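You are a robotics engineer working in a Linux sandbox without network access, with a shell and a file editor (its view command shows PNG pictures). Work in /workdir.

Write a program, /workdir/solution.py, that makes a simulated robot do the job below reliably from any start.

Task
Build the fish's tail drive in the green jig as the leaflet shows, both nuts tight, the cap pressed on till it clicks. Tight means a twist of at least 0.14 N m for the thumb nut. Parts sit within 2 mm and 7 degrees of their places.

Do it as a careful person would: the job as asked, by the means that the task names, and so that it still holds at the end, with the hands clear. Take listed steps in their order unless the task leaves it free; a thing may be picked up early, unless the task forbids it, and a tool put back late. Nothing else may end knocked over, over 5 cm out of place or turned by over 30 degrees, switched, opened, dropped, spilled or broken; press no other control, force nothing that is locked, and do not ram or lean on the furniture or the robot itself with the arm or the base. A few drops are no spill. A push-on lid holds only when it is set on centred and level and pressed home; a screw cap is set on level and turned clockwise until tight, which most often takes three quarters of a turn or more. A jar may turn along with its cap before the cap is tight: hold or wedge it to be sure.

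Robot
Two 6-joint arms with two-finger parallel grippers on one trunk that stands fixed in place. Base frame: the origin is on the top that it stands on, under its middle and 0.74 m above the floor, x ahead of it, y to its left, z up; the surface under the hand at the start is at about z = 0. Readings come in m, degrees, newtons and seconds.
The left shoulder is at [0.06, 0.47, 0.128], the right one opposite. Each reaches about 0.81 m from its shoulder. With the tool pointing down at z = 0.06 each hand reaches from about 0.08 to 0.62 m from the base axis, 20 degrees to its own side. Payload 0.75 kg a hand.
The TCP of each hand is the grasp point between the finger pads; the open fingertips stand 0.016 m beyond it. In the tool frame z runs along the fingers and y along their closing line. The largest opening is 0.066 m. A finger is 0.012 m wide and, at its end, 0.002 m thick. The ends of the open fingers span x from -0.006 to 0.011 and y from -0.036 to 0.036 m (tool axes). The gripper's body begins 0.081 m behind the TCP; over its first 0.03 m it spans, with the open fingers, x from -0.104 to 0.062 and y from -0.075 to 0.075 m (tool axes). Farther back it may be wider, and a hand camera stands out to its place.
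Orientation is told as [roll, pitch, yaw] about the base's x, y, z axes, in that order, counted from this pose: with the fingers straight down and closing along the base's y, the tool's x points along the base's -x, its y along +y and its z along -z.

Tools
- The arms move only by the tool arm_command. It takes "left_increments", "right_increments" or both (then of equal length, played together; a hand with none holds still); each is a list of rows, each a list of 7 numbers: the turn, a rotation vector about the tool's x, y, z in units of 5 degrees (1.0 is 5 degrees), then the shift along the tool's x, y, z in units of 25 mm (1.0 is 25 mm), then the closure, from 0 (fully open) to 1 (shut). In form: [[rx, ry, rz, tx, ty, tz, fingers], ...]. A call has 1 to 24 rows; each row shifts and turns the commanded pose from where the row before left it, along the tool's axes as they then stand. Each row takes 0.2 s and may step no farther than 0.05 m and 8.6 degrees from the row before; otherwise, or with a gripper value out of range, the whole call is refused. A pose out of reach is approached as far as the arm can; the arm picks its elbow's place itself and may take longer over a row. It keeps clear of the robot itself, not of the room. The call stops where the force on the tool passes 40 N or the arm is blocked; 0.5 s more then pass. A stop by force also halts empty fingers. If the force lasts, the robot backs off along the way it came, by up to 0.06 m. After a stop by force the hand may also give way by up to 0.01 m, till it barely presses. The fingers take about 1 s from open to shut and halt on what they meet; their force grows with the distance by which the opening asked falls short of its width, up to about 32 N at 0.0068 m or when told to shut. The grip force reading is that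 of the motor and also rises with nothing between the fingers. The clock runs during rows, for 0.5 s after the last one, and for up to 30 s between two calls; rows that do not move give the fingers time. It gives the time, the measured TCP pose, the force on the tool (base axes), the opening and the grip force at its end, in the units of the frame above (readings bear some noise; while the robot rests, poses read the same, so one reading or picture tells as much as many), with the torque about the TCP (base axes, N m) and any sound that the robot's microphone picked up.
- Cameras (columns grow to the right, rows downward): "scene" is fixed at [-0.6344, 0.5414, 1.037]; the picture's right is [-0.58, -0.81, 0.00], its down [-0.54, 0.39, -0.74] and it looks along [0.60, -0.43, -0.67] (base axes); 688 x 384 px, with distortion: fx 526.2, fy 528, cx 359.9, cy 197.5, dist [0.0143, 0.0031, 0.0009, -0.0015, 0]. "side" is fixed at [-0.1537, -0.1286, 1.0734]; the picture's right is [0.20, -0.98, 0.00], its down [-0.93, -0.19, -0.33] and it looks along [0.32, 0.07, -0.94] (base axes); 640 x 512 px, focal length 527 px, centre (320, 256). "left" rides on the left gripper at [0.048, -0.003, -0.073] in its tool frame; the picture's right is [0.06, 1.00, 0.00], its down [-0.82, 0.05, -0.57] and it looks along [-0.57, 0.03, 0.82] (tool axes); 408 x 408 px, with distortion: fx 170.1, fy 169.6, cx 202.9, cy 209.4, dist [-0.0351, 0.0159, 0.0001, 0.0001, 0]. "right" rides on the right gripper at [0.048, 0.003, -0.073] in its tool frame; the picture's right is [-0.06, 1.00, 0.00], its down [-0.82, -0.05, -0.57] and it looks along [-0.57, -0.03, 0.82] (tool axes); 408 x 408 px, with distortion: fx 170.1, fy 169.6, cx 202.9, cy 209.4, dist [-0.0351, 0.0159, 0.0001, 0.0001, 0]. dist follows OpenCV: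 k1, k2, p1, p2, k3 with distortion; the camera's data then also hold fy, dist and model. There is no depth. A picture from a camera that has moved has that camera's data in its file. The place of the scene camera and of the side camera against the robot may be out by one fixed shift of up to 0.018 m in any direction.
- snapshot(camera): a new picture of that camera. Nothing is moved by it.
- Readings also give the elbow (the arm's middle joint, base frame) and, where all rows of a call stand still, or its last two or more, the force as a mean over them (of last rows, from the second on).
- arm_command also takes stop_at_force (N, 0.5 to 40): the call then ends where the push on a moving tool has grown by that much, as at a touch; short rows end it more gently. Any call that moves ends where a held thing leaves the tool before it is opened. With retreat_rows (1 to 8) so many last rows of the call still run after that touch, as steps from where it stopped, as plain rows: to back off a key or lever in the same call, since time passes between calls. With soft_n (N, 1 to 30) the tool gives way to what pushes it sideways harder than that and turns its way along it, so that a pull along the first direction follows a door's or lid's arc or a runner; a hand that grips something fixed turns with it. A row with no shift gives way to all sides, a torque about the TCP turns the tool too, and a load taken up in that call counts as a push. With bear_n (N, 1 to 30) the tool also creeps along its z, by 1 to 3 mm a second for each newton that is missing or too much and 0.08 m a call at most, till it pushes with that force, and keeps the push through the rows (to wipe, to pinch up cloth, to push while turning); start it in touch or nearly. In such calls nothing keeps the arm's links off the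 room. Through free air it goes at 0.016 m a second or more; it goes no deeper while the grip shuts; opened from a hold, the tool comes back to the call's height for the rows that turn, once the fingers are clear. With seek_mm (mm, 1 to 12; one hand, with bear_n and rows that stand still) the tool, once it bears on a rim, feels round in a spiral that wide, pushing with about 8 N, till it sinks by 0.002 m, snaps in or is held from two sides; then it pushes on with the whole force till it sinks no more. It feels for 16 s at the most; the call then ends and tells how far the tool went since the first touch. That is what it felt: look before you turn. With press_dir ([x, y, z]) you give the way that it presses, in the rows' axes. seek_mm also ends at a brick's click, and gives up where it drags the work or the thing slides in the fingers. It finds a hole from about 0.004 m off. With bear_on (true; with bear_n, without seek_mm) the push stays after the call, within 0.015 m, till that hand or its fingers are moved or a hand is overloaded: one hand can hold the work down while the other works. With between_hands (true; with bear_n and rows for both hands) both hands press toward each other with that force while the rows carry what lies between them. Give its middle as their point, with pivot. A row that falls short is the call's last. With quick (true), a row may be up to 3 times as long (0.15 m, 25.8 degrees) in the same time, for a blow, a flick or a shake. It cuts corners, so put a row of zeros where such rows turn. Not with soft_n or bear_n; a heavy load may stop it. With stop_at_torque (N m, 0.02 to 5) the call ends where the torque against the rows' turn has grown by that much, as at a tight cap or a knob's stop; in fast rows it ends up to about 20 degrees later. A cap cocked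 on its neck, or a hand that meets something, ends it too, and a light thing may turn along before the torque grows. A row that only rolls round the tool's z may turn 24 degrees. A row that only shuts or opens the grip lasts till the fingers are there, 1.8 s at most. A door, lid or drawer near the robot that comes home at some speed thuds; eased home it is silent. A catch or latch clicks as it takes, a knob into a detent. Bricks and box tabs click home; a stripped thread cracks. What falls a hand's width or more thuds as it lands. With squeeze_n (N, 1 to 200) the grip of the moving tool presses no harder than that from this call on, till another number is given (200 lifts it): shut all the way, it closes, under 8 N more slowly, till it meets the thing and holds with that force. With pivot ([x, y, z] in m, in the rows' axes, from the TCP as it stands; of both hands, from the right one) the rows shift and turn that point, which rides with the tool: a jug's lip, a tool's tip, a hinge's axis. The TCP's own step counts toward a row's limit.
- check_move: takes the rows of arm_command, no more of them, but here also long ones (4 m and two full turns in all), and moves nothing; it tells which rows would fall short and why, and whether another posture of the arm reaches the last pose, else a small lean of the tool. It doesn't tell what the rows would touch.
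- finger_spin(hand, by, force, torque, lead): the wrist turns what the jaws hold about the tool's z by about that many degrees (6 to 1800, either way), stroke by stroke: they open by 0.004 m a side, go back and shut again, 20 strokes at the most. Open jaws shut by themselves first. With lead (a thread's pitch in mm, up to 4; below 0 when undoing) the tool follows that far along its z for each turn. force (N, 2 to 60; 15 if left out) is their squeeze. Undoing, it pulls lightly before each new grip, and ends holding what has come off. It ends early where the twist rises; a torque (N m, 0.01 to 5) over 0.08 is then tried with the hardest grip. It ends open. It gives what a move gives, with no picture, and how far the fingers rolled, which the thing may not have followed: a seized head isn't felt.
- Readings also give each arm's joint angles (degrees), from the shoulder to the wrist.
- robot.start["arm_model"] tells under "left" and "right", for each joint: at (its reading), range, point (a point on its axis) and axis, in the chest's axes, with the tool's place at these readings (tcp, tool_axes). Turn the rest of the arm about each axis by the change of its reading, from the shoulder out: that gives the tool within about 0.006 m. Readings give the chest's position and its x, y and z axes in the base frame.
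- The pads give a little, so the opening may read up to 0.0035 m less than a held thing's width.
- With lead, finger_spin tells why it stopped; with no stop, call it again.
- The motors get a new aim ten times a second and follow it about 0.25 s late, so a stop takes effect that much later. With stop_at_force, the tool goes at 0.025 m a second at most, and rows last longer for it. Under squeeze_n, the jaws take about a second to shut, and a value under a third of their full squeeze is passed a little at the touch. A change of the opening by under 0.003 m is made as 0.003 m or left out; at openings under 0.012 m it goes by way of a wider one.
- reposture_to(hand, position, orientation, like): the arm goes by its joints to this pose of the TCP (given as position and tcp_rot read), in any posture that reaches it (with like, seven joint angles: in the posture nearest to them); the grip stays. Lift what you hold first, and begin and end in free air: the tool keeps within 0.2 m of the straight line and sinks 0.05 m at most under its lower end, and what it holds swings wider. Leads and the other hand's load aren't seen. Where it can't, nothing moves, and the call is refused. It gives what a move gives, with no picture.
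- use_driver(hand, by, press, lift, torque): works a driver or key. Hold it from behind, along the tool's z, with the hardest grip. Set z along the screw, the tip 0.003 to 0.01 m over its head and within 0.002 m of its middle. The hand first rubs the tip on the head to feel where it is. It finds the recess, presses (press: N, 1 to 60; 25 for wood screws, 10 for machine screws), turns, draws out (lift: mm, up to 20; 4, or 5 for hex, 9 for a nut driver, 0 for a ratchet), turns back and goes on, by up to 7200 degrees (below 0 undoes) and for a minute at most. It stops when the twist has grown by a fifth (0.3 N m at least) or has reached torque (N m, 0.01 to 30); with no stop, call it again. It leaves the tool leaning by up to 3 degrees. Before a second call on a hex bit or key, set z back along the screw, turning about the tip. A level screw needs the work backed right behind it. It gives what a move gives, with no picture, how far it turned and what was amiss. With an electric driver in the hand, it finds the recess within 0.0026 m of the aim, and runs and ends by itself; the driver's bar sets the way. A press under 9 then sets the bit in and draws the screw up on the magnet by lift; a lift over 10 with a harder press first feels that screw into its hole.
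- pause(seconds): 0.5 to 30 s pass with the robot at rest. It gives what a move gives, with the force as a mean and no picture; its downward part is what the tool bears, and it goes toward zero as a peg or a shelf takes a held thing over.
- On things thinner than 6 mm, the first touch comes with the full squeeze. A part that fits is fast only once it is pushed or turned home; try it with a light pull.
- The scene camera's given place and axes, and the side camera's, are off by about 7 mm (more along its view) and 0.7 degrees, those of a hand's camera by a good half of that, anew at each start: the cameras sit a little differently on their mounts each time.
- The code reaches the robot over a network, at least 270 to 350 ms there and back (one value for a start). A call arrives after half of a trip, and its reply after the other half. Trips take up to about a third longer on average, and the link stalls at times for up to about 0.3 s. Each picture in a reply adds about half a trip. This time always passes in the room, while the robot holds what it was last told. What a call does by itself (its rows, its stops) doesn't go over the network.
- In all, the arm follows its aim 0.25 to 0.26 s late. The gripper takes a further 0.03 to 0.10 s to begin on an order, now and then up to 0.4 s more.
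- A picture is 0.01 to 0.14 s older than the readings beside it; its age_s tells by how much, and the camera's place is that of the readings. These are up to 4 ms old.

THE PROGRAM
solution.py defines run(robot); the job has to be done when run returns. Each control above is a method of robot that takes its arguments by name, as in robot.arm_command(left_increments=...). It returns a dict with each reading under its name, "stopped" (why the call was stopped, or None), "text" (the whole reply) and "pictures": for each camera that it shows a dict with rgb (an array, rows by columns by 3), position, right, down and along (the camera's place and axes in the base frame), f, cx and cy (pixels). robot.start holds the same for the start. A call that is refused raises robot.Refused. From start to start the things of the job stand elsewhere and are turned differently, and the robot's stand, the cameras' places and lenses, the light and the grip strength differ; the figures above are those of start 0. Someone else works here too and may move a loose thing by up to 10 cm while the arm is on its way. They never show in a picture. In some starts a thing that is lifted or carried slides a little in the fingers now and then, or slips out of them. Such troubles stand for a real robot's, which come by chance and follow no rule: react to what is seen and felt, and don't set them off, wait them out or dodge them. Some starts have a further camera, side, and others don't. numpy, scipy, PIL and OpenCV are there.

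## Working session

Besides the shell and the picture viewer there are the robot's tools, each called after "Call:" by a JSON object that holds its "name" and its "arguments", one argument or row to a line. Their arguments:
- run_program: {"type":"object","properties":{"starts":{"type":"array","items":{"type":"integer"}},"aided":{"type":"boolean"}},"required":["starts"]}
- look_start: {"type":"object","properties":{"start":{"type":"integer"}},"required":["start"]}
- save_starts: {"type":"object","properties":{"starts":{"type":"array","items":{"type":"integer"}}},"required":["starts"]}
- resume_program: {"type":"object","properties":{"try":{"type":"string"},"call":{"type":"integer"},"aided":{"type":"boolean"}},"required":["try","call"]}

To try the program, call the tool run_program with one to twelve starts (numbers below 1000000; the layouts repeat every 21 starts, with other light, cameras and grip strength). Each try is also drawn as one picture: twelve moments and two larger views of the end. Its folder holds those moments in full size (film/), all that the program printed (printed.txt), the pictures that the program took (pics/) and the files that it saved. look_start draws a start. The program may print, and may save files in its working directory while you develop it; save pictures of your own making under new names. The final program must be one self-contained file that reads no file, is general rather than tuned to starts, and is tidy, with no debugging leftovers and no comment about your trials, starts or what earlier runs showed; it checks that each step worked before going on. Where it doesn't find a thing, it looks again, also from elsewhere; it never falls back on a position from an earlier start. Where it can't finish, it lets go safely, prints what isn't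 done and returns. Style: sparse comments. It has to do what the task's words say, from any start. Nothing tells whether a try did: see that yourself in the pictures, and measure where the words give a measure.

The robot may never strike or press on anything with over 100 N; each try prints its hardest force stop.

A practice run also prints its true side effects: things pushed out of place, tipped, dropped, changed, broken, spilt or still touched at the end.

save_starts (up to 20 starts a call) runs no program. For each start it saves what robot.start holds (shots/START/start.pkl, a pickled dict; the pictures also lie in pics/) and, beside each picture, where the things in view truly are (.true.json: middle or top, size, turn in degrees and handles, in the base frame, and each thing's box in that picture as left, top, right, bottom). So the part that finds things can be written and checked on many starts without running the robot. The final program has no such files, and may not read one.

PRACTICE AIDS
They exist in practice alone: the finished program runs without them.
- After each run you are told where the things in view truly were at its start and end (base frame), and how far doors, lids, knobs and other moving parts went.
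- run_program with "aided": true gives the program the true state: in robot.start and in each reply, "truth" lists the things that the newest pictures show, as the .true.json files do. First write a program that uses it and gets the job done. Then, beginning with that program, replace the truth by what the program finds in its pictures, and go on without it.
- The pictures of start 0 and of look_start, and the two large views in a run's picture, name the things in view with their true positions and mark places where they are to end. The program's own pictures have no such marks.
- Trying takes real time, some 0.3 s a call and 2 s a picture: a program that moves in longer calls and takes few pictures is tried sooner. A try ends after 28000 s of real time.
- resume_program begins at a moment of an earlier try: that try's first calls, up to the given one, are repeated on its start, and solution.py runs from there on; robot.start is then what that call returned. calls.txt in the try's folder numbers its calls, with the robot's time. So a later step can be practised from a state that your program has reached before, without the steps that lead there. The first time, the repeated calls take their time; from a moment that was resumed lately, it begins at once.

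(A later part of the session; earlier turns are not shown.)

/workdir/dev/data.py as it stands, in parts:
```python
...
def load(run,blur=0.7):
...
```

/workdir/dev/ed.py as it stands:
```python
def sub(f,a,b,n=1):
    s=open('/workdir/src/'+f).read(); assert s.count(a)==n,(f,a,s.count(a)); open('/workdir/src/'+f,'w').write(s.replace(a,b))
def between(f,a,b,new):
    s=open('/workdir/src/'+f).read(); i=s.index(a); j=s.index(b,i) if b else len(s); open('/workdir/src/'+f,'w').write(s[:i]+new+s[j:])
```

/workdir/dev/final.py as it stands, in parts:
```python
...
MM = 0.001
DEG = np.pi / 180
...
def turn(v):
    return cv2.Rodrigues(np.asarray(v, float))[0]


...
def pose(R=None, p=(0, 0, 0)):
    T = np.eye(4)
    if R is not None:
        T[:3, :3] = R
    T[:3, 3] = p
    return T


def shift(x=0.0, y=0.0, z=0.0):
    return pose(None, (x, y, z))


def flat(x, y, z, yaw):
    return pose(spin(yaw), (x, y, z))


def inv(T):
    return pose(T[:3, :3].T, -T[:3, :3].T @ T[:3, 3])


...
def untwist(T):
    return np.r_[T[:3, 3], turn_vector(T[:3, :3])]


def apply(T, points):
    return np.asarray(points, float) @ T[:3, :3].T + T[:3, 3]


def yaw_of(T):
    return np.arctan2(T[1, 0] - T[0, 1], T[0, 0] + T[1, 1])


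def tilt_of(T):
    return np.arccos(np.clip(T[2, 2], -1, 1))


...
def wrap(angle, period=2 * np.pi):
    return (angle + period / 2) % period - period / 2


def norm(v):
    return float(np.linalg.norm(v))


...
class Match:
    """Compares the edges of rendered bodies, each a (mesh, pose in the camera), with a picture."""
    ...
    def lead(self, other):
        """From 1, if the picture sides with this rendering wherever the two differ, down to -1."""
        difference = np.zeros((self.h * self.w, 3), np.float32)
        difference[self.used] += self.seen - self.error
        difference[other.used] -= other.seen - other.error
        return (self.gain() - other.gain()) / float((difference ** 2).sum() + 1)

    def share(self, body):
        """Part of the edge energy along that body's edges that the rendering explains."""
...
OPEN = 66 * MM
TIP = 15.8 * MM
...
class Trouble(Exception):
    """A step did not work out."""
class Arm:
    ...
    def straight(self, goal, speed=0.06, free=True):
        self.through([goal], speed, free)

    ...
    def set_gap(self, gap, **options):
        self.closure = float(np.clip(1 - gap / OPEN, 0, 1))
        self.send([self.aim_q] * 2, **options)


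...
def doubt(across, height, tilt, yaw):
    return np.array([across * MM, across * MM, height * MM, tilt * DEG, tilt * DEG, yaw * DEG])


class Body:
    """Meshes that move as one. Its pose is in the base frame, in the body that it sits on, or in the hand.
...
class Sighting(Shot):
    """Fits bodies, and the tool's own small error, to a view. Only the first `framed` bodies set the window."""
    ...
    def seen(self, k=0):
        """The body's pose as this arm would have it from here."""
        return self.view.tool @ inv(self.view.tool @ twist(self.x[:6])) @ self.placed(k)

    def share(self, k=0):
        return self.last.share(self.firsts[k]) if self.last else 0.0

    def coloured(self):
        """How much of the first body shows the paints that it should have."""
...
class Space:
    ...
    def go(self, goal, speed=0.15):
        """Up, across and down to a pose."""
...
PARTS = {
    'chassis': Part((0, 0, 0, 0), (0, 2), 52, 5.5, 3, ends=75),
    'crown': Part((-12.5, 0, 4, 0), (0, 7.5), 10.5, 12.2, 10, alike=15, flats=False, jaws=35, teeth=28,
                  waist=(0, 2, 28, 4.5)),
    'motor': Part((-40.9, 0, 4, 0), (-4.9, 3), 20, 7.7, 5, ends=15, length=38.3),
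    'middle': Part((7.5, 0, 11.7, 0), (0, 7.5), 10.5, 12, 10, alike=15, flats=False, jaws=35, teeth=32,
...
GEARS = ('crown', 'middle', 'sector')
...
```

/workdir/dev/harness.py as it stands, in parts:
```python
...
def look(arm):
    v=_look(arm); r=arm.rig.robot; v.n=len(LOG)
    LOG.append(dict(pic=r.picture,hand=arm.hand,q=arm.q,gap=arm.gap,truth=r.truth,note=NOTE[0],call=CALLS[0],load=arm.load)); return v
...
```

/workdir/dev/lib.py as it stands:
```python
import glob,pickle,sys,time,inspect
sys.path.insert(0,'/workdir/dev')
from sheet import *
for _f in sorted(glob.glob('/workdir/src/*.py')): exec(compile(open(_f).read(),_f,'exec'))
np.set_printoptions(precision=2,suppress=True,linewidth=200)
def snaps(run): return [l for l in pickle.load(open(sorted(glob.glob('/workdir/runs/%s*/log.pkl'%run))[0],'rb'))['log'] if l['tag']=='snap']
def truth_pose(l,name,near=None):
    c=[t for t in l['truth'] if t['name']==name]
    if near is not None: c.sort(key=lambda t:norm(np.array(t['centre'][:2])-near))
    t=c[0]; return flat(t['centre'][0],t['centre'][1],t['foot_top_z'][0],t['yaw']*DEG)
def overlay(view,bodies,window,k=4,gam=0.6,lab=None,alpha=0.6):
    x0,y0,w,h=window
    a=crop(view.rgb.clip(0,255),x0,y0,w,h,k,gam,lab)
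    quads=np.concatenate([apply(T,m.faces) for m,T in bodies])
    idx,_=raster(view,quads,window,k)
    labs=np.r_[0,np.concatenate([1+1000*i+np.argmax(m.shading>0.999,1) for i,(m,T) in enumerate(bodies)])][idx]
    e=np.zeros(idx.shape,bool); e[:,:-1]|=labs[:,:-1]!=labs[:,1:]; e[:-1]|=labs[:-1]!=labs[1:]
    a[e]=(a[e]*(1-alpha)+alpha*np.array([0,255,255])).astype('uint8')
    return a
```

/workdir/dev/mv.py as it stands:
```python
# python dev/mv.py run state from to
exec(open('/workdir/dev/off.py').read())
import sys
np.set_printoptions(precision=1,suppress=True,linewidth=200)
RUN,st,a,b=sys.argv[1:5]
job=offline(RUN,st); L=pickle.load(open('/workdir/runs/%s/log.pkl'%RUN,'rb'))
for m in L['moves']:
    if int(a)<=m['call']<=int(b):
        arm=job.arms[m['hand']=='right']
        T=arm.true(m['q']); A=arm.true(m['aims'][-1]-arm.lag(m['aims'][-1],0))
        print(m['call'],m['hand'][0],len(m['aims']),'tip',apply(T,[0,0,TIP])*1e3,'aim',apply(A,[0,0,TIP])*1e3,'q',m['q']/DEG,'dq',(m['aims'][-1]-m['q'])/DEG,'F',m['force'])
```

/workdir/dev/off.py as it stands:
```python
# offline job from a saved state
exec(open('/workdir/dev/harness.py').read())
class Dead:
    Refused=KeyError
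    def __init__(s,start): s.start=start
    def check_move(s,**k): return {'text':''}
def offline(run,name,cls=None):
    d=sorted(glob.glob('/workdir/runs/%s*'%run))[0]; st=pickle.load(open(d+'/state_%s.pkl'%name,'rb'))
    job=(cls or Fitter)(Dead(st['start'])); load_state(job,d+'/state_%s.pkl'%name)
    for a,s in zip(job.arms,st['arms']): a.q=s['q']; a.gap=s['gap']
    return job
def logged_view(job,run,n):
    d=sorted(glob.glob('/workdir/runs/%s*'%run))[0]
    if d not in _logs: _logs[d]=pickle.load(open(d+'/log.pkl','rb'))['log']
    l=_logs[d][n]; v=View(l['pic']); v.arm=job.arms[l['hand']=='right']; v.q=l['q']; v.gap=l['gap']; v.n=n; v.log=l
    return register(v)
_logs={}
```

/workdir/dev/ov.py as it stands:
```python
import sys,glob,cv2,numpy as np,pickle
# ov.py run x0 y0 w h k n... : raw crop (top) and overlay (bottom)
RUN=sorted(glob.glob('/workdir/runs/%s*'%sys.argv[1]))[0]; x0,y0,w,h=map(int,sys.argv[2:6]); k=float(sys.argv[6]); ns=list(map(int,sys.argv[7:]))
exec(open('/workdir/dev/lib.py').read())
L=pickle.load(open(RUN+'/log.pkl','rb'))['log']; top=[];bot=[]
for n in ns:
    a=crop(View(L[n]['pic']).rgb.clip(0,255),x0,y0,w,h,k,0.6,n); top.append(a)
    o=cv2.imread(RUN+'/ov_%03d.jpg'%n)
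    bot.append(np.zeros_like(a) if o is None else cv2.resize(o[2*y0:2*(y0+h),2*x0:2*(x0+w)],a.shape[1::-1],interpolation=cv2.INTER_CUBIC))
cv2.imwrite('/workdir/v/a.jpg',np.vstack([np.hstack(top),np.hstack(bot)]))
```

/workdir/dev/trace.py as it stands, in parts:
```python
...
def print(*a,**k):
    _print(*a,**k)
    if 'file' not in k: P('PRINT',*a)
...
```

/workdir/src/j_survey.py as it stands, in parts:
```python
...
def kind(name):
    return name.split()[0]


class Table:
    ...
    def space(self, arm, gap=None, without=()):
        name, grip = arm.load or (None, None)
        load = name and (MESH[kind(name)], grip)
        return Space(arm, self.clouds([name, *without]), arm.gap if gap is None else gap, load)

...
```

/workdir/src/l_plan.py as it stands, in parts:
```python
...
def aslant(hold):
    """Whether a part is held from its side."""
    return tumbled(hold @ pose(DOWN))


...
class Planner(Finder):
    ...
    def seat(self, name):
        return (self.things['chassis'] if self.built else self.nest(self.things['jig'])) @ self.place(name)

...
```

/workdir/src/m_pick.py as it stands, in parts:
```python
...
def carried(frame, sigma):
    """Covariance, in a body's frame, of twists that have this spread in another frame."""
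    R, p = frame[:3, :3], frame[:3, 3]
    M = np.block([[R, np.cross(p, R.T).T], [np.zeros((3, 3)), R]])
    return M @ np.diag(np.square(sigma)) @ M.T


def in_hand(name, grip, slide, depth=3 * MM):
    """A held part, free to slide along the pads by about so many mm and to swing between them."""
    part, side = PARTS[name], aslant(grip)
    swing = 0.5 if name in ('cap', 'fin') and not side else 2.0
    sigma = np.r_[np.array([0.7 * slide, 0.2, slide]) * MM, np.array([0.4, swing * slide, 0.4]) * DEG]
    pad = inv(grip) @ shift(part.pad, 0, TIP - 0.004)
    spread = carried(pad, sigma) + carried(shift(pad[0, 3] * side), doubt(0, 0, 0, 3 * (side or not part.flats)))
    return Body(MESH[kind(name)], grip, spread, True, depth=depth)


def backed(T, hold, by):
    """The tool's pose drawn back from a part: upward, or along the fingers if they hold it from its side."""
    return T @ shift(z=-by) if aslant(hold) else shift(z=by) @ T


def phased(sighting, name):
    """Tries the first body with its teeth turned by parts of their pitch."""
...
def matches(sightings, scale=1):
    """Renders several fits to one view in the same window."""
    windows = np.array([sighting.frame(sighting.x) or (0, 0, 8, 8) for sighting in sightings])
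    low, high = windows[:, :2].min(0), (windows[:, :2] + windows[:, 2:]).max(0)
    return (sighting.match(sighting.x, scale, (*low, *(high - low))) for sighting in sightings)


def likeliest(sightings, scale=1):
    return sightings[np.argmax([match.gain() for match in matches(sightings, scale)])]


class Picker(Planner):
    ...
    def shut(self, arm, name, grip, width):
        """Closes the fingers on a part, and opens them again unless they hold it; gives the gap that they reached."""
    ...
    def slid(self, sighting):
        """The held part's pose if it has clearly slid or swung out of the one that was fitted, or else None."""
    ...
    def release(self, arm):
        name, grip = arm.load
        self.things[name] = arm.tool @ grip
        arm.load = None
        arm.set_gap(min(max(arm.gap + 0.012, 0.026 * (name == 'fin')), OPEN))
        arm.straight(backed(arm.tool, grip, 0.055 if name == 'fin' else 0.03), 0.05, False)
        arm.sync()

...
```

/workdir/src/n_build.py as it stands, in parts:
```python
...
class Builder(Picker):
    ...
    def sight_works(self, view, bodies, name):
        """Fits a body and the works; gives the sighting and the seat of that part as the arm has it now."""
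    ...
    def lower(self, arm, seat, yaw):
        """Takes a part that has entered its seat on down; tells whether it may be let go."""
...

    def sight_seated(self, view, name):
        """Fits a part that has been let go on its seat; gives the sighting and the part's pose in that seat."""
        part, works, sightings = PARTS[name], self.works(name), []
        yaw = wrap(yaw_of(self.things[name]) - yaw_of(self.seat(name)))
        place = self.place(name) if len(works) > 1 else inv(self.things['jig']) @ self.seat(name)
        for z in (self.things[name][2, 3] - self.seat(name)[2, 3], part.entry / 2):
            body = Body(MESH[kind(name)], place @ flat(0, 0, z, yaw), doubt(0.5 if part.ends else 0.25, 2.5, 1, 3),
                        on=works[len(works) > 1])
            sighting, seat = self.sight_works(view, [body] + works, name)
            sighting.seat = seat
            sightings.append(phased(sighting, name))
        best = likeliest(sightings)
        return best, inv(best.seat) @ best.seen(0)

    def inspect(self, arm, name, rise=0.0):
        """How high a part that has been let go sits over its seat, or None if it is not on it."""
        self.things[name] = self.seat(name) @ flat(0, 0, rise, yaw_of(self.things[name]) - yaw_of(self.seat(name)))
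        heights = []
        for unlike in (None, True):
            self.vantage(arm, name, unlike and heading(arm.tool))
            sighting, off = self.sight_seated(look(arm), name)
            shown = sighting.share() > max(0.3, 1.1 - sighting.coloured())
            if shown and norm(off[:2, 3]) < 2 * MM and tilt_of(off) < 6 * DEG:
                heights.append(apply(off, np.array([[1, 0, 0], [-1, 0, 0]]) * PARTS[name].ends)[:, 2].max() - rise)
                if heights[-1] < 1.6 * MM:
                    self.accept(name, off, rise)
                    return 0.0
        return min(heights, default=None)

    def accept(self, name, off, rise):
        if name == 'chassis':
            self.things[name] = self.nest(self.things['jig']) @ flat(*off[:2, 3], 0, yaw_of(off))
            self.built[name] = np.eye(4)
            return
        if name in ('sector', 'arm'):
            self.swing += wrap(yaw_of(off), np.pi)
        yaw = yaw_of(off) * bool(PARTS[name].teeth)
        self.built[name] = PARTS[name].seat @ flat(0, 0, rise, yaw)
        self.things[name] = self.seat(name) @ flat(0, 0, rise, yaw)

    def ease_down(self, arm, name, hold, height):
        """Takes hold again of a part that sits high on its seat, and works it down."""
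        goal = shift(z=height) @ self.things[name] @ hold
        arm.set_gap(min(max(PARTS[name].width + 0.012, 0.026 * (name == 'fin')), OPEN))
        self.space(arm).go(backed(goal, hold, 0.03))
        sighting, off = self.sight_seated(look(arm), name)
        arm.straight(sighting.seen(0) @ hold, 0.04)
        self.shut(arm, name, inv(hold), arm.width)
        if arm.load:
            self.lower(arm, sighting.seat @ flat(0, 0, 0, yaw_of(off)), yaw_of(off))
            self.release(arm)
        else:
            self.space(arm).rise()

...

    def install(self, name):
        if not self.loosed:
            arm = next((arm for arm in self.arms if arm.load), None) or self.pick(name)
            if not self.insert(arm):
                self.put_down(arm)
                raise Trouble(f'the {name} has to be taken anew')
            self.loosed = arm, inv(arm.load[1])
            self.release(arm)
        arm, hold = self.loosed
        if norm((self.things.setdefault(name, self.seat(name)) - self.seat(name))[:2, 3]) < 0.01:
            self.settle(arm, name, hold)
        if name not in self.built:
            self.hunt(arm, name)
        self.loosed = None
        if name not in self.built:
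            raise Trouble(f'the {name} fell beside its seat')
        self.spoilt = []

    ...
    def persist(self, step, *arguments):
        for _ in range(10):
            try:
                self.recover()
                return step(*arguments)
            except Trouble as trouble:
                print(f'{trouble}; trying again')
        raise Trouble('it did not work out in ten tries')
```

```bash
cd /workdir; awk '/install motor/{f=1} f' runs/066_start267/trace.txt | cut -c1-215 | head -64
```

```text
[131] ==== install motor t=357 cpu 65 mem 387
[131] plan motor cost 2.0 right yaw 180 lean 0 width 20
[136]  loose motor pic 37 share 0.59 moved [-0.2 -0.1  0.4  0.   0.  -0.7] [243.  -58.2   0.4] yaw -84.7 tilt 0.0 TRUTH [240. -59.] yaw -85 tilt 0 z [ 0. 15.]
[140]  loose motor pic 38 share 0.66 moved [ 0.   0.1  0.1  0.   0.  -0.3] [243.1 -58.2   0.5] yaw -85.0 tilt 0.0 TRUTH [240. -59.] yaw -85 tilt 0 z [ 0. 15.]
[144]    SLID 39 [-4.5  0.1 11.5  0.3 -9.9  0.2]
[144]  held motor pic 39 share 0.18 change [ 0.3  0.  -0.2  0.1 -0.3  0.4 -0.2] gap 18.4 TRUTH [240. -59.] yaw -85 tilt 13 z [22. 41.]
[147]   OFFER [0. 0.]
[148]  works motor pic 40 shares [0.47 0.79 0.59] tool [-0.2 -0.2  0.6 -0.3  0.1 -0. ] first [ 1.1 -0.1 -0.   0.4 -3.   0.2 -0.3] off [ 0.8 -0.6 15.1  0.  -3.1  0.5]
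[149]    offset [ 1.4 10. ] xy [-1.  1.] F [ 3.  10.5 -0.4]
[151]    offset [2.3 9.9] xy [-0.4 -2.3] F [-1.3 -5.  -3.6]
[153]    offset [ 1.1 12.1] xy [ 0.6 -0.9] F [-1.2 -7.  -3.1]
[155]  works motor pic 41 shares [0.46 0.78 0.56] tool [-0.1 -0.2  0.5 -0.1  0.  -0. ] first [ 0.3  0.1  0.3  0.6 -2.  -0.  -0.5] off [-0.3  0.3  4.4  0.7 -1.9 -0. ]
[155]    offset [0.4 4.9] xy [0.3 0.3] F [ 0.9  1.7 -1.3]
[157]  works motor pic 42 shares [0.43 0.68 0.51] tool [-0.1 -0.1  0.4 -0.2 -0.   0. ] first [ 0.1  0.1  0.1  0.5 -0.5 -0.1 -0.7] off [-1.  -0.1 -2.9  0.4 -0.7 -0. ]
[157]    offset [ 1.  -2.7] xy [-0.  1.] F [ 0.5  4.2 -1. ]
[164]  seated motor pic 43 shares [0.37 0.77 0.69] tool [-0.1 -0.3 -0.4 -0.2  0.1 -0.1] col 0.94 off [-0.2  0.1  8.   0.5 -2.6 12.2] TRUTH [168. -10.] yaw -84 tilt 17 z [14. 40.]
[170]  seated motor pic 44 shares [0.57 0.69 0.71] tool [-0.1 -0.1  0.5  0.  -0.1  0. ] col 0.98 off [-0.9 -0.1  2.4 -0.6 -2.7 -3.1] TRUTH [168. -10.] yaw -84 tilt 17 z [14. 40.]
[170]  CHECK motor 0.0031205079282384724 TRUTH [168. -10.] yaw -84 tilt 17 z [14. 40.]
[170]   EASE DOWN
[175]  seated motor pic 45 shares [0.28 0.75 0.71] tool [-0.3  0.2  0.8  0.2  0.  -0. ] col 0.96 off [ 0.1  2.1  2.7 -0.1 -1.2  6.6] TRUTH [168. -10.] yaw -84 tilt 17 z [14. 40.]
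[179]   SHUT FAILED gap 0.0
[184]  seated motor pic 46 shares [0.34 0.81 0.71] tool [-0.  -0.2 -0.4 -0.2  0.2 -0.1] col 0.98 off [-0.1  0.2  8.2  0.4 -2.8 12.5] TRUTH [166. -10.] yaw -85 tilt 17 z [14. 40.]
[190]  seated motor pic 47 shares [0.59 0.67 0.65] tool [ 0.1  0.2  0.3  0.1 -0.2  0. ] col 0.99 off [-0.6  0.   3.  -1.  -2.3 -4.2] TRUTH [166. -10.] yaw -85 tilt 17 z [14. 40.]
[190]  CHECK motor 0.003596713710583509 TRUTH [166. -10.] yaw -85 tilt 17 z [14. 40.]
[190]   EASE DOWN
[195]  seated motor pic 48 shares [0.32 0.75 0.71] tool [-0.   0.1  0.9  0.2 -0.   0.1] col 0.95 off [ 0.2  1.9  2.5 -0.3 -1.1  4.7] TRUTH [166. -10.] yaw -85 tilt 17 z [14. 40.]
[200]  works motor pic 49 shares [0.3  0.55 0.75] tool [-0.2  0.5  0.9  0.4 -0.2  0.1] first [ 1.2  0.3  0.3 -0.  -3.8  0.8 -0.5] off [ 0.2  1.9  2.8  0.5 -3.1  5.3]
[200]    offset [2.1 3.6] xy [ 1.9 -0.2] F [1.6 5.3 4.4]
[200]    WIGGLE
[201]    !!  stopped in row 21 (right hand): the held thing left the tool; the commanded pose is now the measured one
[201] PRINT the right arm stopped: stopped in row 21 (right hand): the held thing left the tool; the commanded pose is now the measured one; trying again
[205] ==== install motor t=536 cpu 84 mem 390
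[209]  seated motor pic 50 shares [0.4  0.8  0.71] tool [ 0.2  0.7  0.1 -0.4  0.  -0. ] col 0.97 off [-1.1 -0.4  4.5  0.3 -1.2  7. ] TRUTH [163.  -9.] yaw -93 tilt 17 z [14. 40.]
[214]  seated motor pic 51 shares [0.63 0.7  0.71] tool [ 0.   0.1  0.2  0.  -0.2  0. ] col 0.98 off [ -1.3  -0.5   6.3   0.1  -3.8 -11.5] TRUTH [163.  -9.] yaw -93 tilt 17 z [14. 40.]
[214]  CHECK motor 0.004809799328179186 TRUTH [163.  -9.] yaw -93 tilt 17 z [14. 40.]
[214]   EASE DOWN
[219]  seated motor pic 52 shares [0.3  0.71 0.66] tool [-0.2 -0.1  1.3 -0.1 -0.2  0.1] col 0.94 off [-0.3 -0.9  3.3  1.3 -1.4 -1.8] TRUTH [163.  -9.] yaw -93 tilt 17 z [14. 40.]
[223]   SHUT FAILED gap 0.0
[228]  seated motor pic 53 shares [0.35 0.78 0.7 ] tool [-0.1  0.2 -0.1 -0.2  0.1  0. ] col 0.98 off [-0.8 -0.5  3.6  0.4 -1.   5.6] TRUTH [164.  -9.] yaw -95 tilt 16 z [14. 40.]
[233]  seated motor pic 54 shares [0.66 0.68 0.73] tool [ 0.   0.1  0.4  0.1 -0.1  0.1] col 0.98 off [ -1.3  -0.9   6.8  -0.4  -3.7 -13.4] TRUTH [164.  -9.] yaw -95 tilt 16 z [14. 40.]
[233]  CHECK motor 0.0038278169721877764 TRUTH [164.  -9.] yaw -95 tilt 16 z [14. 40.]
[233]   EASE DOWN
[238]  seated motor pic 55 shares [0.31 0.74 0.66] tool [-0.4  0.4  1.3 -0.   0.  -0.1] col 0.94 off [ 0.1 -1.3  3.7  1.7 -0.6 -3.6] TRUTH [164.  -9.] yaw -95 tilt 16 z [14. 40.]
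[242]   SHUT FAILED gap 0.0
[247]  seated motor pic 56 shares [0.47 0.79 0.7 ] tool [-0.1 -0.3 -0.2 -0.1  0.1 -0. ] col 0.97 off [-0.6 -0.4  4.2  0.3 -0.8  6.7] TRUTH [164.  -9.] yaw -93 tilt 16 z [14. 40.]
[253]  seated motor pic 57 shares [0.63 0.7  0.74] tool [-0.2  0.   0.3  0.1 -0.1  0. ] col 0.99 off [ -1.2  -0.6   6.5   0.2  -3.7 -12.1] TRUTH [164.  -9.] yaw -93 tilt 16 z [14. 40.]
[253]  CHECK motor 0.004437023880086719 TRUTH [164.  -9.] yaw -93 tilt 16 z [14. 40.]
[253]   EASE DOWN
[258]  seated motor pic 58 shares [0.31 0.72 0.71] tool [-0.1 -0.1  1.1  0.  -0.1  0. ] col 0.95 off [-0.3 -1.   3.   1.7 -1.1 -2.5] TRUTH [164.  -9.] yaw -93 tilt 16 z [14. 40.]
[263]  works motor pic 59 shares [0.27 0.73 0.67] tool [ 0.2 -0.4  0.3 -0.2 -0.1  0. ] first [ 0.5  0.3  0.8 -0.1 -4.2 -0.4  0.8] off [-0.4 -1.3  3.8 -0.2 -3.7 -2.6]
[263]    offset [1.4 4.8] xy [-1.3  0.4] F [-2.4 -6.7  0.7]
[263]    WIGGLE
[265]  works motor pic 60 shares [0.4  0.71 0.63] tool [ 0.2 -0.2  0.1 -0.  -0.1  0. ] first [ 2.6 -0.  -0.4  0.1 -6.6  0.4  1.8] off [-0.1 -1.3  4.3  0.1 -6.  -2.7]
[265]    offset [1.4 5.9] xy [-1.3  0.1] F [0.6 2.5 3.6]
[265]    WIGGLE
[266]    !!  stopped in row 9 (right hand): the held thing left the tool; the commanded pose is now the measured one
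[266] PRINT the right arm stopped: stopped in row 9 (right hand): the held thing left the tool; the commanded pose is now the measured one; trying again
[270] ==== install motor t=697 cpu 103 mem 401
[274]  seated motor pic 61 shares [0.42 0.79 0.7 ] tool [ 0.3 -0.2 -0.2 -0.1  0.   0. ] col 0.98 off [-0.5 -0.3  4.2  0.2 -1.   4.4] TRUTH [163.  -9.] yaw -94 tilt 16 z [14. 40.]
[280]  seated motor pic 62 shares [0.64 0.69 0.69] tool [ 0.2  0.2  0.3  0.1 -0.1 -0.1] col 0.97 off [ -1.1  -0.4   7.1  -2.1  -2.6 -13.3] TRUTH [163.  -9.] yaw -94 tilt 16 z [14. 40.]
[280]  CHECK motor 0.004457097913395264 TRUTH [163.  -9.] yaw -94 tilt 16 z [14. 40.]
[280]   EASE DOWN
[285]  seated motor pic 63 shares [0.38 0.79 0.66] tool [-0.  -0.4  0.3  0.1 -0.2 -0. ] col 0.90 off [-0.6 -0.6  2.6  0.5 -0.2 -0.9] TRUTH [163.  -9.] yaw -94 tilt 16 z [14. 40.]
[290]  works motor pic 64 shares [0.25 0.74 0.61] tool [ 0.4 -0.2 -0.  -0.2  0.  -0. ] first [-0.5 -0.   0.7 -0.  -1.1 -0.2  4. ] off [-1.4 -1.6  2.9 -0.3 -0.6 -0.7]
```

```bash
cd /workdir; export OMP_NUM_THREADS=1 OPENBLAS_NUM_THREADS=1; python dev/ov.py 066_start267 140 150 130 130 2 39 40 41 42 43 44
```

```text
(no output)
```

View /workdir/v/a.jpg

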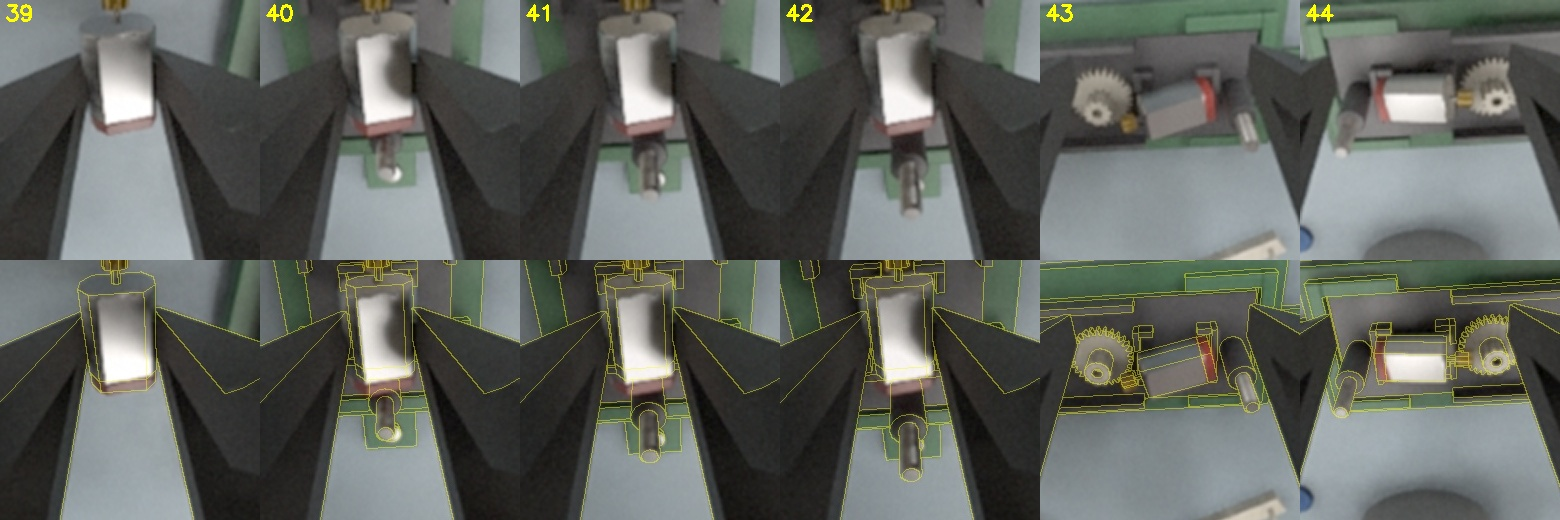

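```bash
cd /workdir; export OMP_NUM_THREADS=1 OPENBLAS_NUM_THREADS=1; cat > /tmp/e7.py <<'E'
exec(open('/workdir/dev/ed.py').read())
sub('m_pick.py',"""    return Body(MESH[kind(name)], grip, spread, True, depth=depth)
""","""    if name == 'motor':
        spread += carried(pose(turn([0, np.pi / 2, 0]), MESH[name].middle), doubt(0, 0, 0, 5))
    return Body(MESH[kind(name)], grip, spread, True, depth=depth)
""")
between('n_build.py',"    def sight_seated(","    def inspect(",'''    def sight_seated(self, view, name):
        """Fits a part that has been let go on its seat; gives the sighting and the part's pose in that seat."""
        def fitted(z, sigma, pitch=0):
            T = place @ flat(0, 0, z, yaw) @ pose(turn([0, pitch * DEG, 0]))
            body = Body(MESH[kind(name)], T, sigma, on=works[len(works) > 1])
            sighting, sighting.seat = self.sight_works(view, [body] + works, name)
            return phased(sighting, name)

        part, works = PARTS[name], self.works(name)
        yaw = wrap(yaw_of(self.things[name]) - yaw_of(self.seat(name)))
        place = self.place(name) if len(works) > 1 else inv(self.things['jig']) @ self.seat(name)
        best = likeliest([fitted(z, doubt(0.5 if part.ends else 0.25, 2.5, 1, 3))
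                          for z in (self.things[name][2, 3] - self.seat(name)[2, 3], part.entry / 2)])
        off = inv(best.seat) @ best.seen(0)
        if best.share() < 0.4 or tilt_of(off) > 1.5 * DEG or off[2, 3] > 1.5 * MM:
            pitch = min(part.entry / (2 * max(part.ends, 0.015)) / DEG, 12)
            askew = likeliest([fitted(part.entry * 0.6, doubt(2, 4, 8, 6), k * pitch) for k in (-1, 0, 1)])
            if Match.lead(*matches([askew, best])) > 0.3:
                best = askew
        return best, inv(best.seat) @ best.seen(0)

''')
E
python /tmp/e7.py; cat > /tmp/t4.py <<'E'
exec(open('/workdir/dev/off.py').read())
RUN='066_start267'; job=offline(RUN,'crown'); r1=lambda v:np.round(v,1)
v=logged_view(job,RUN,39); arm=v.arm; arm.q=v.q; arm.gap=v.gap; arm.load=v.log['load']
s=Sighting(v,[in_hand(*arm.load,.8)],scales=(3,2,1)); print('share',s.share(),r1(s.x[7:14]*np.r_[U,1e3])); sl=job.slid(s); print(sl if sl is None else r1(untwist(inv(arm.load[1])@sl)*U))
arm.load=None
for n in (43,44,45,46,47,48,50,51,52):
    v=logged_view(job,RUN,n); job.things['motor']=job.seat('motor'); t=time.time()
    s,off=job.sight_seated(v,'motor'); print(n,'share %.2f col %.2f'%(s.share(),s.coloured()),r1(untwist(off)*U),'%.1fs'%(time.time()-t))
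E
python /tmp/t4.py
```

```text
share 0.6666902303695679 [ 0.3  2.  -0.1 14.  -0.1  0.2 -0.2]
None
43 share 0.68 col 0.95 [  2.2   2.1   6.7   1.6 -17.2   5.8] 3.8s
44 share 0.84 col 0.99 [  2.6   2.    5.3   0.2 -18.2   6.9] 4.2s
45 share 0.70 col 0.97 [  2.4   2.4   5.8   1.4 -17.    6.5] 5.1s
46 share 0.58 col 0.98 [  1.9   1.9   6.7   1.3 -15.4   5.6] 3.3s
47 share 0.85 col 0.99 [  2.6   1.    5.   -1.7 -17.5   5.3] 2.9s
48 share 0.67 col 0.96 [  2.4   2.2   5.6   1.3 -16.3   4.8] 4.2s
50 share 0.59 col 0.98 [  1.1  -1.2   6.6   2.  -17.7  -3.1] 2.8s
51 share 0.88 col 0.99 [  1.6  -1.7   5.8  -2.2 -17.2  -2.4] 4.3s
52 share 0.67 col 0.97 [  1.2  -1.5   5.6  -0.5 -15.8  -2.8] 7.1s
```

```bash
cd /workdir; cat > /tmp/e8.py <<'E'
exec(open('/workdir/dev/ed.py').read())
between('n_build.py',"            shown = sighting.share()","    def accept(",'''            beside = norm(off[:2, 3])
            if sighting.share() > max(0.3, 1.1 - sighting.coloured()) and beside < 6 * MM:
                height = apply(off, np.array([[1, 0, 0], [-1, 0, 0]]) * PARTS[name].ends)[:, 2].max() - rise
                if height < 1.6 * MM and beside < 2 * MM and tilt_of(off) < 6 * DEG:
                    self.accept(name, off, rise)
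                    return 0.0
                heights.append(max(height, MM))
        return min(heights, default=None)

''')
between('n_build.py',"    def ease_down(","    def install(",'''    def ease_down(self, arm, name, hold, height, anew):
        """Takes hold again of a part that sits high on its seat, and works it down or keeps it to be set anew."""
        part = PARTS[name]
        if not aslant(hold):
            hold = shift(*part.tips - apply(hold, (part.pad, 0, TIP))) @ hold
        arm.set_gap(min(max(arm.width + 0.012, 0.026 * (name == 'fin')), OPEN))
        self.space(arm).go(backed(shift(z=height) @ self.things[name] @ hold, hold, 0.03))
        sighting, off = self.sight_seated(look(arm), name)
        arm.straight(sighting.seen(0) @ hold, 0.04)
        self.shut(arm, name, inv(hold), arm.width)
        if not arm.load:
            arm.straight(backed(arm.tool, hold, 0.03), 0.05, False)
        elif name not in GEARS and (anew or tilt_of(off) > 5 * DEG):
            self.loosed = None
            raise Trouble(f'the {name} sat askew')
        else:
            self.lower(arm, sighting.seat @ flat(0, 0, 0, yaw_of(off)), yaw_of(off))
            self.release(arm)

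    def settle(self, arm, name, hold):
        """Sees to it that a part that was let go over its seat is right down."""
        for anew in (False, True):
            height = self.inspect(arm, name)
            if not height:
                return
            self.ease_down(arm, name, hold, height, anew)
        raise Trouble(f'the {name} was not right down')

''')
sub('n_build.py',"range(10):","range(12):")
sub('n_build.py',"in ten tries","in twelve tries")
E
python /tmp/e8.py; python dev/lint.py | tail -3
```

```text
unknown attrs {'astype', 'cost'}
never used ['force']
long lines [752, 1237, 1300, 1716, 1938, 1961, 1965, 2063, 2215] lines 2716
```

Call:
{"name": "run_program", "arguments": {
  "starts": [267],
  "aided": true
}}

```text
start 267: the program ran to its end; ended at 1595 s after 721 calls; force stops 0; side effects: none; picture: runs/067_start267/film.png
truly, at the start (base frame, m): drive chassis middle [0.173, 0.26, 0.024], turned 105.0 degrees; drive motor middle [0.24, -0.059, 0.008], turned -85.0 degrees; crown gear middle [0.106, 0.126, 0.008], turned 156.0 degrees; middle gear middle [0.049, 0.09, 0.008], turned -156.0 degrees; sector gear middle [0.315, -0.115, 0.017], turned 40.0 degrees; gear bridge middle [0.065, -0.27, 0.015], turned -71.0 degrees; fin arm middle [0.316, 0.022, 0.011], turned -148.0 degrees; tail fin middle [0.314, -0.432, 0.017], turned 28.0 degrees; thumb nut middle [0.186, -0.195, 0.008], turned 21.0 degrees; thumb nut middle [0.318, -0.217, 0.008], turned 78.0 degrees; shaft cap middle [0.411, -0.366, 0.007], turned 89.0 degrees; leaflet middle [0.49, -0.037, 0.133], turned -87.0 degrees; fin stand middle [0.317, -0.355, 0.012], turned -50.0 degrees; bridge rest middle [0.066, -0.272, 0.006], turned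 -71.0 degrees
truly, at the end (base frame, m): drive chassis middle [0.164, -0.049, 0.034], turned -90.0 degrees; drive motor middle [0.164, -0.009, 0.022], turned -90.0 degrees; crown gear middle [0.164, -0.037, 0.022], turned 146.0 degrees; middle gear middle [0.164, -0.057, 0.03], turned -167.0 degrees; sector gear middle [0.164, -0.082, 0.046], turned -75.0 degrees; gear bridge middle [0.164, -0.049, 0.042], turned -90.0 degrees; fin arm middle [0.164, -0.084, 0.058], turned 109.0 degrees; tail fin middle [0.164, -0.084, 0.137], turned 110.0 degrees; thumb nut middle [0.164, 0.022, 0.053], turned 22.0 degrees; thumb nut middle [0.164, -0.12, 0.053], turned 120.0 degrees; shaft cap middle [0.164, -0.084, 0.062], turned 156.0 degrees; fin stand middle [0.319, -0.355, 0.012], turned -50.0 degrees; bridge rest middle [0.066, -0.272, 0.006], turned -71.0 degrees
finished
```

```bash
cd /workdir; awk '/install sector/{f=1} f' runs/067_start267/trace.txt | grep -E "CHECK|====" | cut -c1-150; awk '/install fin/{f=1} f' runs/067_start267/trace.txt | cut -c1-215 | head -50; for d in runs/06[2-5]*; do echo -n "$d "; grep -E "CHECK (sector|arm|fin) 0.0" $d/trace.txt | sed -E 's/.*CHECK ([a-z]+).*yaw (-?[0-9]+).*/\1 \2/' | tr '\n' ' '; echo; done
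```

```text
[193] ==== install sector t=500 cpu 79 mem 407
[226]  CHECK sector 0.0 TRUTH [166. -82.] yaw -89 tilt 0 z [29. 63.]
[226] ==== install bridge t=578 cpu 85 mem 407
[260]  CHECK bridge 0.0 TRUTH [165. -49.] yaw -91 tilt 0 z [39. 45.]
[260] ==== install nut 1 t=660 cpu 100 mem 407
[289]  CHECK nut 1 0.0 TRUTH [166.  22.] yaw 25 tilt 0 z [51. 67.]
[289] ==== tighten nut 1 t=721 cpu 105 mem 407
[424]  CHECK nut 1 0.0 TRUTH [166.  21.] yaw 21 tilt 0 z [45. 61.]
[424] ==== install nut 2 t=942 cpu 108 mem 407
[451]  CHECK nut 2 0.0 TRUTH [ 164. -121.] yaw 123 tilt 0 z [51. 67.]
[451] ==== tighten nut 2 t=1001 cpu 112 mem 407
[574]  CHECK nut 2 0.0 TRUTH [ 165. -121.] yaw 120 tilt 0 z [45. 61.]
[574] ==== install arm t=1212 cpu 116 mem 407
[600]  CHECK arm 0.0 TRUTH [165. -84.] yaw 183 tilt 0 z [47. 69.]
[600] ==== install cap t=1271 cpu 123 mem 431
[635]  CHECK cap 0.0 TRUTH [165. -84.] yaw 144 tilt 0 z [57. 70.]
[635] ==== press  t=1347 cpu 129 mem 431
[652]  CHECK cap 0.0 TRUTH [165. -84.] yaw 144 tilt 0 z [55. 68.]
[652] ==== install fin t=1380 cpu 135 mem 431
[703]  CHECK fin 0.001 TRUTH [167. -66.] yaw 188 tilt 12 z [ 51. 222.]
[719]  CHECK fin 0.0 TRUTH [164. -84.] yaw 200 tilt 0 z [ 55. 220.]
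[652] ==== install fin t=1380 cpu 135 mem 431
[652]  EXAMINE fin
[655]  loose fin pic 98 share 0.64 moved [ 0.3 -3.6 -4.   3.7 -0.6 10.8] [ 262.9 -366.5   11.2] yaw -49.3 tilt 88.3 TRUTH [ 314. -432.] yaw 118 tilt 88 z [-11.  45.]
[656] plan fin cost 0.7 right yaw -101 lean 50 width 11
[661]  loose fin pic 99 share 0.35 moved [-0.7 -1.3 -0.7  0.1  0.8  1.2] [ 262.8 -365.6   12.6] yaw -50.1 tilt 88.3 TRUTH [ 314. -432.] yaw 118 tilt 88 z [-11.  45.]
[665]  loose fin pic 100 share 0.50 moved [-0.5 -0.1  0.6 -0.1  0.6 -0.2] [ 263.5 -365.7   12.9] yaw -50.6 tilt 88.5 TRUTH [ 314. -431.] yaw 115 tilt 87 z [-12.  46.]
[667]  loose fin pic 101 share 0.52 moved [-0.9  0.4  0.4  0.5  0.1  0.1] [ 264.5 -365.4   12.7] yaw -50.9 tilt 88.0 TRUTH [ 315. -431.] yaw 113 tilt 87 z [-12.  47.]
[669]  loose fin pic 102 share 0.49 moved [-0.6  0.1  0.1  0.2  0.1  0.1] [ 265.  -365.1   12.8] yaw -50.9 tilt 87.9 TRUTH [ 315. -431.] yaw 113 tilt 87 z [-12.  47.]
[671]  loose fin pic 103 share 0.49 moved [-0.2 -0.   0.2 -0.  -0.2 -0.1] [ 265.3 -365.2   12.9] yaw -50.7 tilt 87.9 TRUTH [ 316. -431.] yaw 114 tilt 87 z [-12.  47.]
[672]    ?? MOVED fin [ 314. -432.   17.] [ 317. -434.   17.] tilt 87
[675]  held fin pic 104 share 0.50 change [-0.9 -1.5  2.4  0.5  1.9 -1.3 -0.6] gap 10.4 TRUTH [ 319. -434.] yaw 115 tilt 87 z [13. 70.]
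[680]   OFFER [0. 0.]
[681]  works fin pic 105 shares [0.67 0.64 0.81 0.  ] tool [-3.  -1.2  0.3  0.3  0.2 -0.3] first [-0.1  0.2  0.2 -0.2 -0.1 -0.5 -0.7] off [-2.6 -1.1 22.4  0.1 -0.1  0.2]
[682]    offset [ 1.1 17.7] xy [0. 1.] F [ 1.7 -0.5  0.6]
[684]    offset [ 0.7 17.9] xy [-0.6  0.3] F [-0.8  1.   0.8]
[686]    offset [ 3.3 14.9] xy [-2.3 -2.2] F [ 0.4 -2.1 -1.3]
[688]  works fin pic 106 shares [0.69 0.43 0.39 0.93] tool [-3.2 -1.4  0.2  0.5 -0.1  0.3] first [ 0.1  0.  -0.4 -1.1 -0.3 -0.3 -0.7] off [ 0.8 -1.  10.  -1.4  0.5  0. ]
[688]    offset [ 1.2 10.3] xy [ 0.8 -0.9] F [-0.4 -1.7  0.1]
[690]  works fin pic 107 shares [0.54 0.32 0.4  0.  ] tool [-1.5 -1.3 -0.3  0.8 -0.  -0. ] first [-0.  -0.2 -0.2 -0.7 -0.  -0.2 -0.6] off [ 0.5  0.3  1.4 -0.7  0.   0.2]
[690]    offset [0.7 1.4] xy [0.5 0.4] F [ 2.4 -0.4 -1.5]
[692]    ?? MOVED fin [173. -72. 137.] [168. -66. 137.] tilt 12
[698]  seated fin pic 108 shares [0.83 0.71 0.86 0.94] tool [ 0.4 -0.1  0.8  0.  -0.3 -0. ] col 0.99 off [ 1.   1.3 -0.4 -8.7 -0.6 -1.1] TRUTH [168. -66.] yaw 188 tilt 12 z [ 50. 223.]
[703]  seated fin pic 109 shares [0.2  0.62 0.6  0.32] tool [-0.5 -0.4  0.1 -0.1 -0.1  0. ] col 0.15 off [-1.8  2.4  4.9  0.8 14.7 -0.2] TRUTH [167. -66.] yaw 188 tilt 12 z [ 51. 222.]
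[703]  CHECK fin 0.001 TRUTH [167. -66.] yaw 188 tilt 12 z [ 51. 222.]
[703]   EASE DOWN
[704]    ?? MOVED fin [168. -66. 137.] [164. -73. 137.] tilt 7
[705]    ?? MOVED fin [164. -73. 137.] [163. -65. 137.] tilt 12
[709]  seated fin pic 110 shares [0.7  0.68 0.54 0.  ] tool [-3.1 -0.4 -0.8  0.6  0.7  0.2] col 1.00 off [  0.7   0.1  -0.9 -12.1   0.3   4. ] TRUTH [163. -65.] yaw 189 tilt 12 z [ 55. 218.]
[710]    ?? MOVED sector [164. -83.  46.] [166. -80.  46.] tilt 9
[710]    ?? MOVED arm [165. -84.  58.] [167. -81.  59.] tilt 10
[710]    ?? MOVED fin [163. -65. 137.] [174. -63. 137.] tilt 14
[710]    ?? MOVED cap [165. -84.  63.] [167. -80.  62.] tilt 9
[711]    ?? MOVED fin [174. -63. 137.] [171. -71. 137.] tilt 8
[713]   SHUT FAILED gap 0.0
[714]    ?? MOVED arm [167. -81.  59.] [164. -84.  58.] tilt 0
[714]    ?? MOVED fin [171. -71. 137.] [164. -84. 137.] tilt 0
[714]    ?? MOVED cap [167. -80.  62.] [164. -84.  62.] tilt 0
[719]  seated fin pic 111 shares [0.72 0.74 0.85 0.89] tool [-0.2 -0.5  0.6 -0.1 -0.   0.1] col 0.97 off [ 0.6 -0.8 -1.4  0.3 -0.6 -1.5] TRUTH [164. -84.] yaw 200 tilt 0 z [ 55. 220.]
[719]  CHECK fin 0.0 TRUTH [164. -84.] yaw 200 tilt 0 z [ 55. 220.]
[719] STATE fin call 719 t=1580
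[719] END ok
runs/062_start237 sector -89 arm 2 fin 1 
runs/062_start239 sector 92 arm 2 fin 1 
runs/063_start244 sector -90 arm 0 fin -1 
runs/063_start249 sector -90 
runs/063_start250 sector -90 arm 177 fin -3 
runs/064_start252 sector -90 arm -1 fin -1 
runs/064_start253 sector -89 arm 2 fin 3 
runs/064_start254 sector -85 arm 6 fin 6 
runs/064_start255 sector -88 arm 182 fin 2 
runs/064_start256 sector -89 arm 181 fin 0 fin 0 
runs/064_start257 
runs/064_start259 sector -90 arm 182 fin 2 
runs/064_start261 sector -89 arm -1 fin 0 
runs/064_start262 sector -90 arm 3 fin 4 
runs/064_start264 sector 91 arm 183 fin 3 
runs/065_start270 
runs/065_start278 sector -90 arm -1 fin -3 
```

```bash
cd /workdir; export OMP_NUM_THREADS=1 OPENBLAS_NUM_THREADS=1; python dev/ov.py 067_start267 20 60 370 300 1 100 104 106 107; python dev/mv.py 067_start267 pressed 676 696; python - <<'E'
import pickle
L=pickle.load(open('/workdir/runs/067_start267/log.pkl','rb'))['log']
for n in (105,106,107,108):
    print(n,[(t['name'],t['centre'],t['yaw'],t['tilt'],t['foot_top_z']) for t in L[n]['truth'] if t['name'] in('tail fin','fin arm','drive chassis')])
E
```

```text
676 r 10 tip [ 241.6 -389.8   78. ] aim [ 241.1 -389.3   78.4] q [  -4.2   -5.9  133.9   25.2   81.9 -149.1] dq [ 0.  -0.7 -0.4  0.1  0.   0.2] F [ 6.2 -1.8 -3.4]
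677 r 11 tip [ 230.5 -395.7  183.2] aim [ 231.8 -396.2  183.3] q [  24.3  -33.1  125.8   -1.4   88.1 -128.5] dq [-0.3 -0.2 -0.5  0.  -0.1 -0.1] F [2.9 0.9 1.1]
679 r 39 tip [203.1 -85.5 108.4] aim [205.3 -84.6 108. ] q [ 62.3  -8.2 136.8  75.9  15.9  84.5] dq [-0.2 -0.2 -0.6  1.4 -0.1 -1.4] F [ 0.8 -1.4 -1.3]
680 r 8 tip [204.6 -83.9  79.7] aim [205.3 -84.6  78. ] q [ 62.1  -3.4 138.9 102.   16.2  57.5] dq [ 0.  -0.4 -0.3  1.5 -0.2 -1.5] F [ 1.7  0.7 -1.4]
682 r 7 tip [207.1 -81.7  74.6] aim [207.1 -82.8  74.2] q [ 61.6  -2.  138.7 105.5  17.   53.8] dq [ 0.2 -0.8 -0.3 -0.1 -0.5  0.1] F [ 1.7 -0.5  0.6]
683 r 4 tip [207.6 -81.6  77.6] aim [207.1 -82.8  78.2] q [ 61.8  -2.5 138.3 102.2  16.4  57.2] dq [ 0.  -1.  -0.2 -0.  -0.1 -0. ] F [ 2.7  4.5 -2.3]
684 r 7 tip [206.5 -82.4  75.1] aim [207.1 -82.8  74.2] q [ 61.8  -2.2 138.8 104.8  16.7  54.3] dq [-0.  -0.5 -0.4  0.6 -0.1 -0.4] F [-0.8  1.   0.8]
685 r 4 tip [207.1 -83.3  77.4] aim [207.1 -82.8  78.2] q [ 61.8  -2.8 138.7 103.   16.3  56.4] dq [-0.  -0.7 -0.6 -0.8  0.   0.8] F [ 2.   2.5 -2.5]
686 r 7 tip [204.8 -84.8  71.4] aim [207.1 -82.8  74.2] q [ 61.7  -2.  139.2 104.5  17.   54.7] dq [ 0.1 -0.7 -0.8  1.  -0.5 -0.9] F [ 0.4 -2.1 -1.3]
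687 r 8 tip [207.3 -83.4  67.3] aim [207.1 -82.8  67.7] q [ 61.7  -1.  139.2 109.4  17.   49.6] dq [ 0.1 -0.6 -0.4  1.1 -0.  -1. ] F [-0.4 -1.7  0.1]
689 r 8 tip [207.3 -82.7  57.5] aim [206.9 -82.9  56.6] q [ 61.4   1.2 140.5 121.9  19.8  36.4] dq [ 0.3 -0.6 -0.2  2.1 -0.1 -1.8] F [ 2.4 -0.4 -1.5]
691 r 2 tip [207.3 -82.5  57.8] aim [206.9 -82.9  56.6] q [ 61.4   1.1 140.5 122.3  19.8  35.9] dq [ 0.2 -0.5 -0.2  1.7 -0.1 -1.4] F [ 0.2  2.  -0.3]
692 r 11 tip [ 200.6 -124.6   92.3] aim [ 201.1 -124.9   92.3] q [ 57.1 -11.9 145.8  95.   20.3  61.2] dq [ 0.2 -0.6 -0.4  0.3 -0.6  0. ] F [-1.4  0.8  0.5]
693 r 2 tip [ 200.8 -124.5   92.4] aim [ 201.1 -124.9   92.3] q [ 57.2 -11.9 145.9  95.6  20.3  60.7] dq [ 0.2 -0.6 -0.4 -0.2 -0.5  0.5] F [ 1.2  0.6 -0.3]
694 r 16 tip [ 174.2 -291.7  137.5] aim [ 172.9 -292.2  136.8] q [ 57.5 -26.7 130.4  -0.9  76.8 157.1] dq [ 0.4 -0.4 -0.3 -0.2  0.   0.8] F [-1.1 -0.2 -1. ]
696 r 31 tip [ 155.3 -134.7  185.9] aim [ 154.8 -134.4  185.6] q [ 74.6  -1.5  97.1  -1.3  85.7 -18. ] dq [ 0.  -0.8 -0.3  0.1 -0.3  0.3] F [2.6 4.  1.8]
105 [('drive chassis', [0.165, -0.049, 0.034], -90.0, 0, [0.01, 0.057]), ('fin arm', [0.166, -0.083, 0.058], 93.0, 0, [0.047, 0.069]), ('tail fin', [0.162, -0.086, 0.164], 93.0, 1, [0.08, 0.248])]
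106 [('drive chassis', [0.165, -0.049, 0.034], -90.0, 0, [0.01, 0.057]), ('fin arm', [0.166, -0.083, 0.058], 94.0, 0, [0.047, 0.069]), ('tail fin', [0.165, -0.085, 0.151], 92.0, 1, [0.067, 0.236])]
107 [('drive chassis', [0.165, -0.049, 0.034], -90.0, 0, [0.01, 0.057]), ('fin arm', [0.166, -0.084, 0.058], 93.0, 3, [0.045, 0.072]), ('tail fin', [0.164, -0.086, 0.141], 93.0, 2, [0.056, 0.226])]
108 [('drive chassis', [0.165, -0.05, 0.034], -90.0, 0, [0.01, 0.057]), ('fin arm', [0.166, -0.082, 0.058], 98.0, 7, [0.044, 0.072]), ('tail fin', [0.168, -0.066, 0.137], 98.0, 12, [0.05, 0.223])]
```

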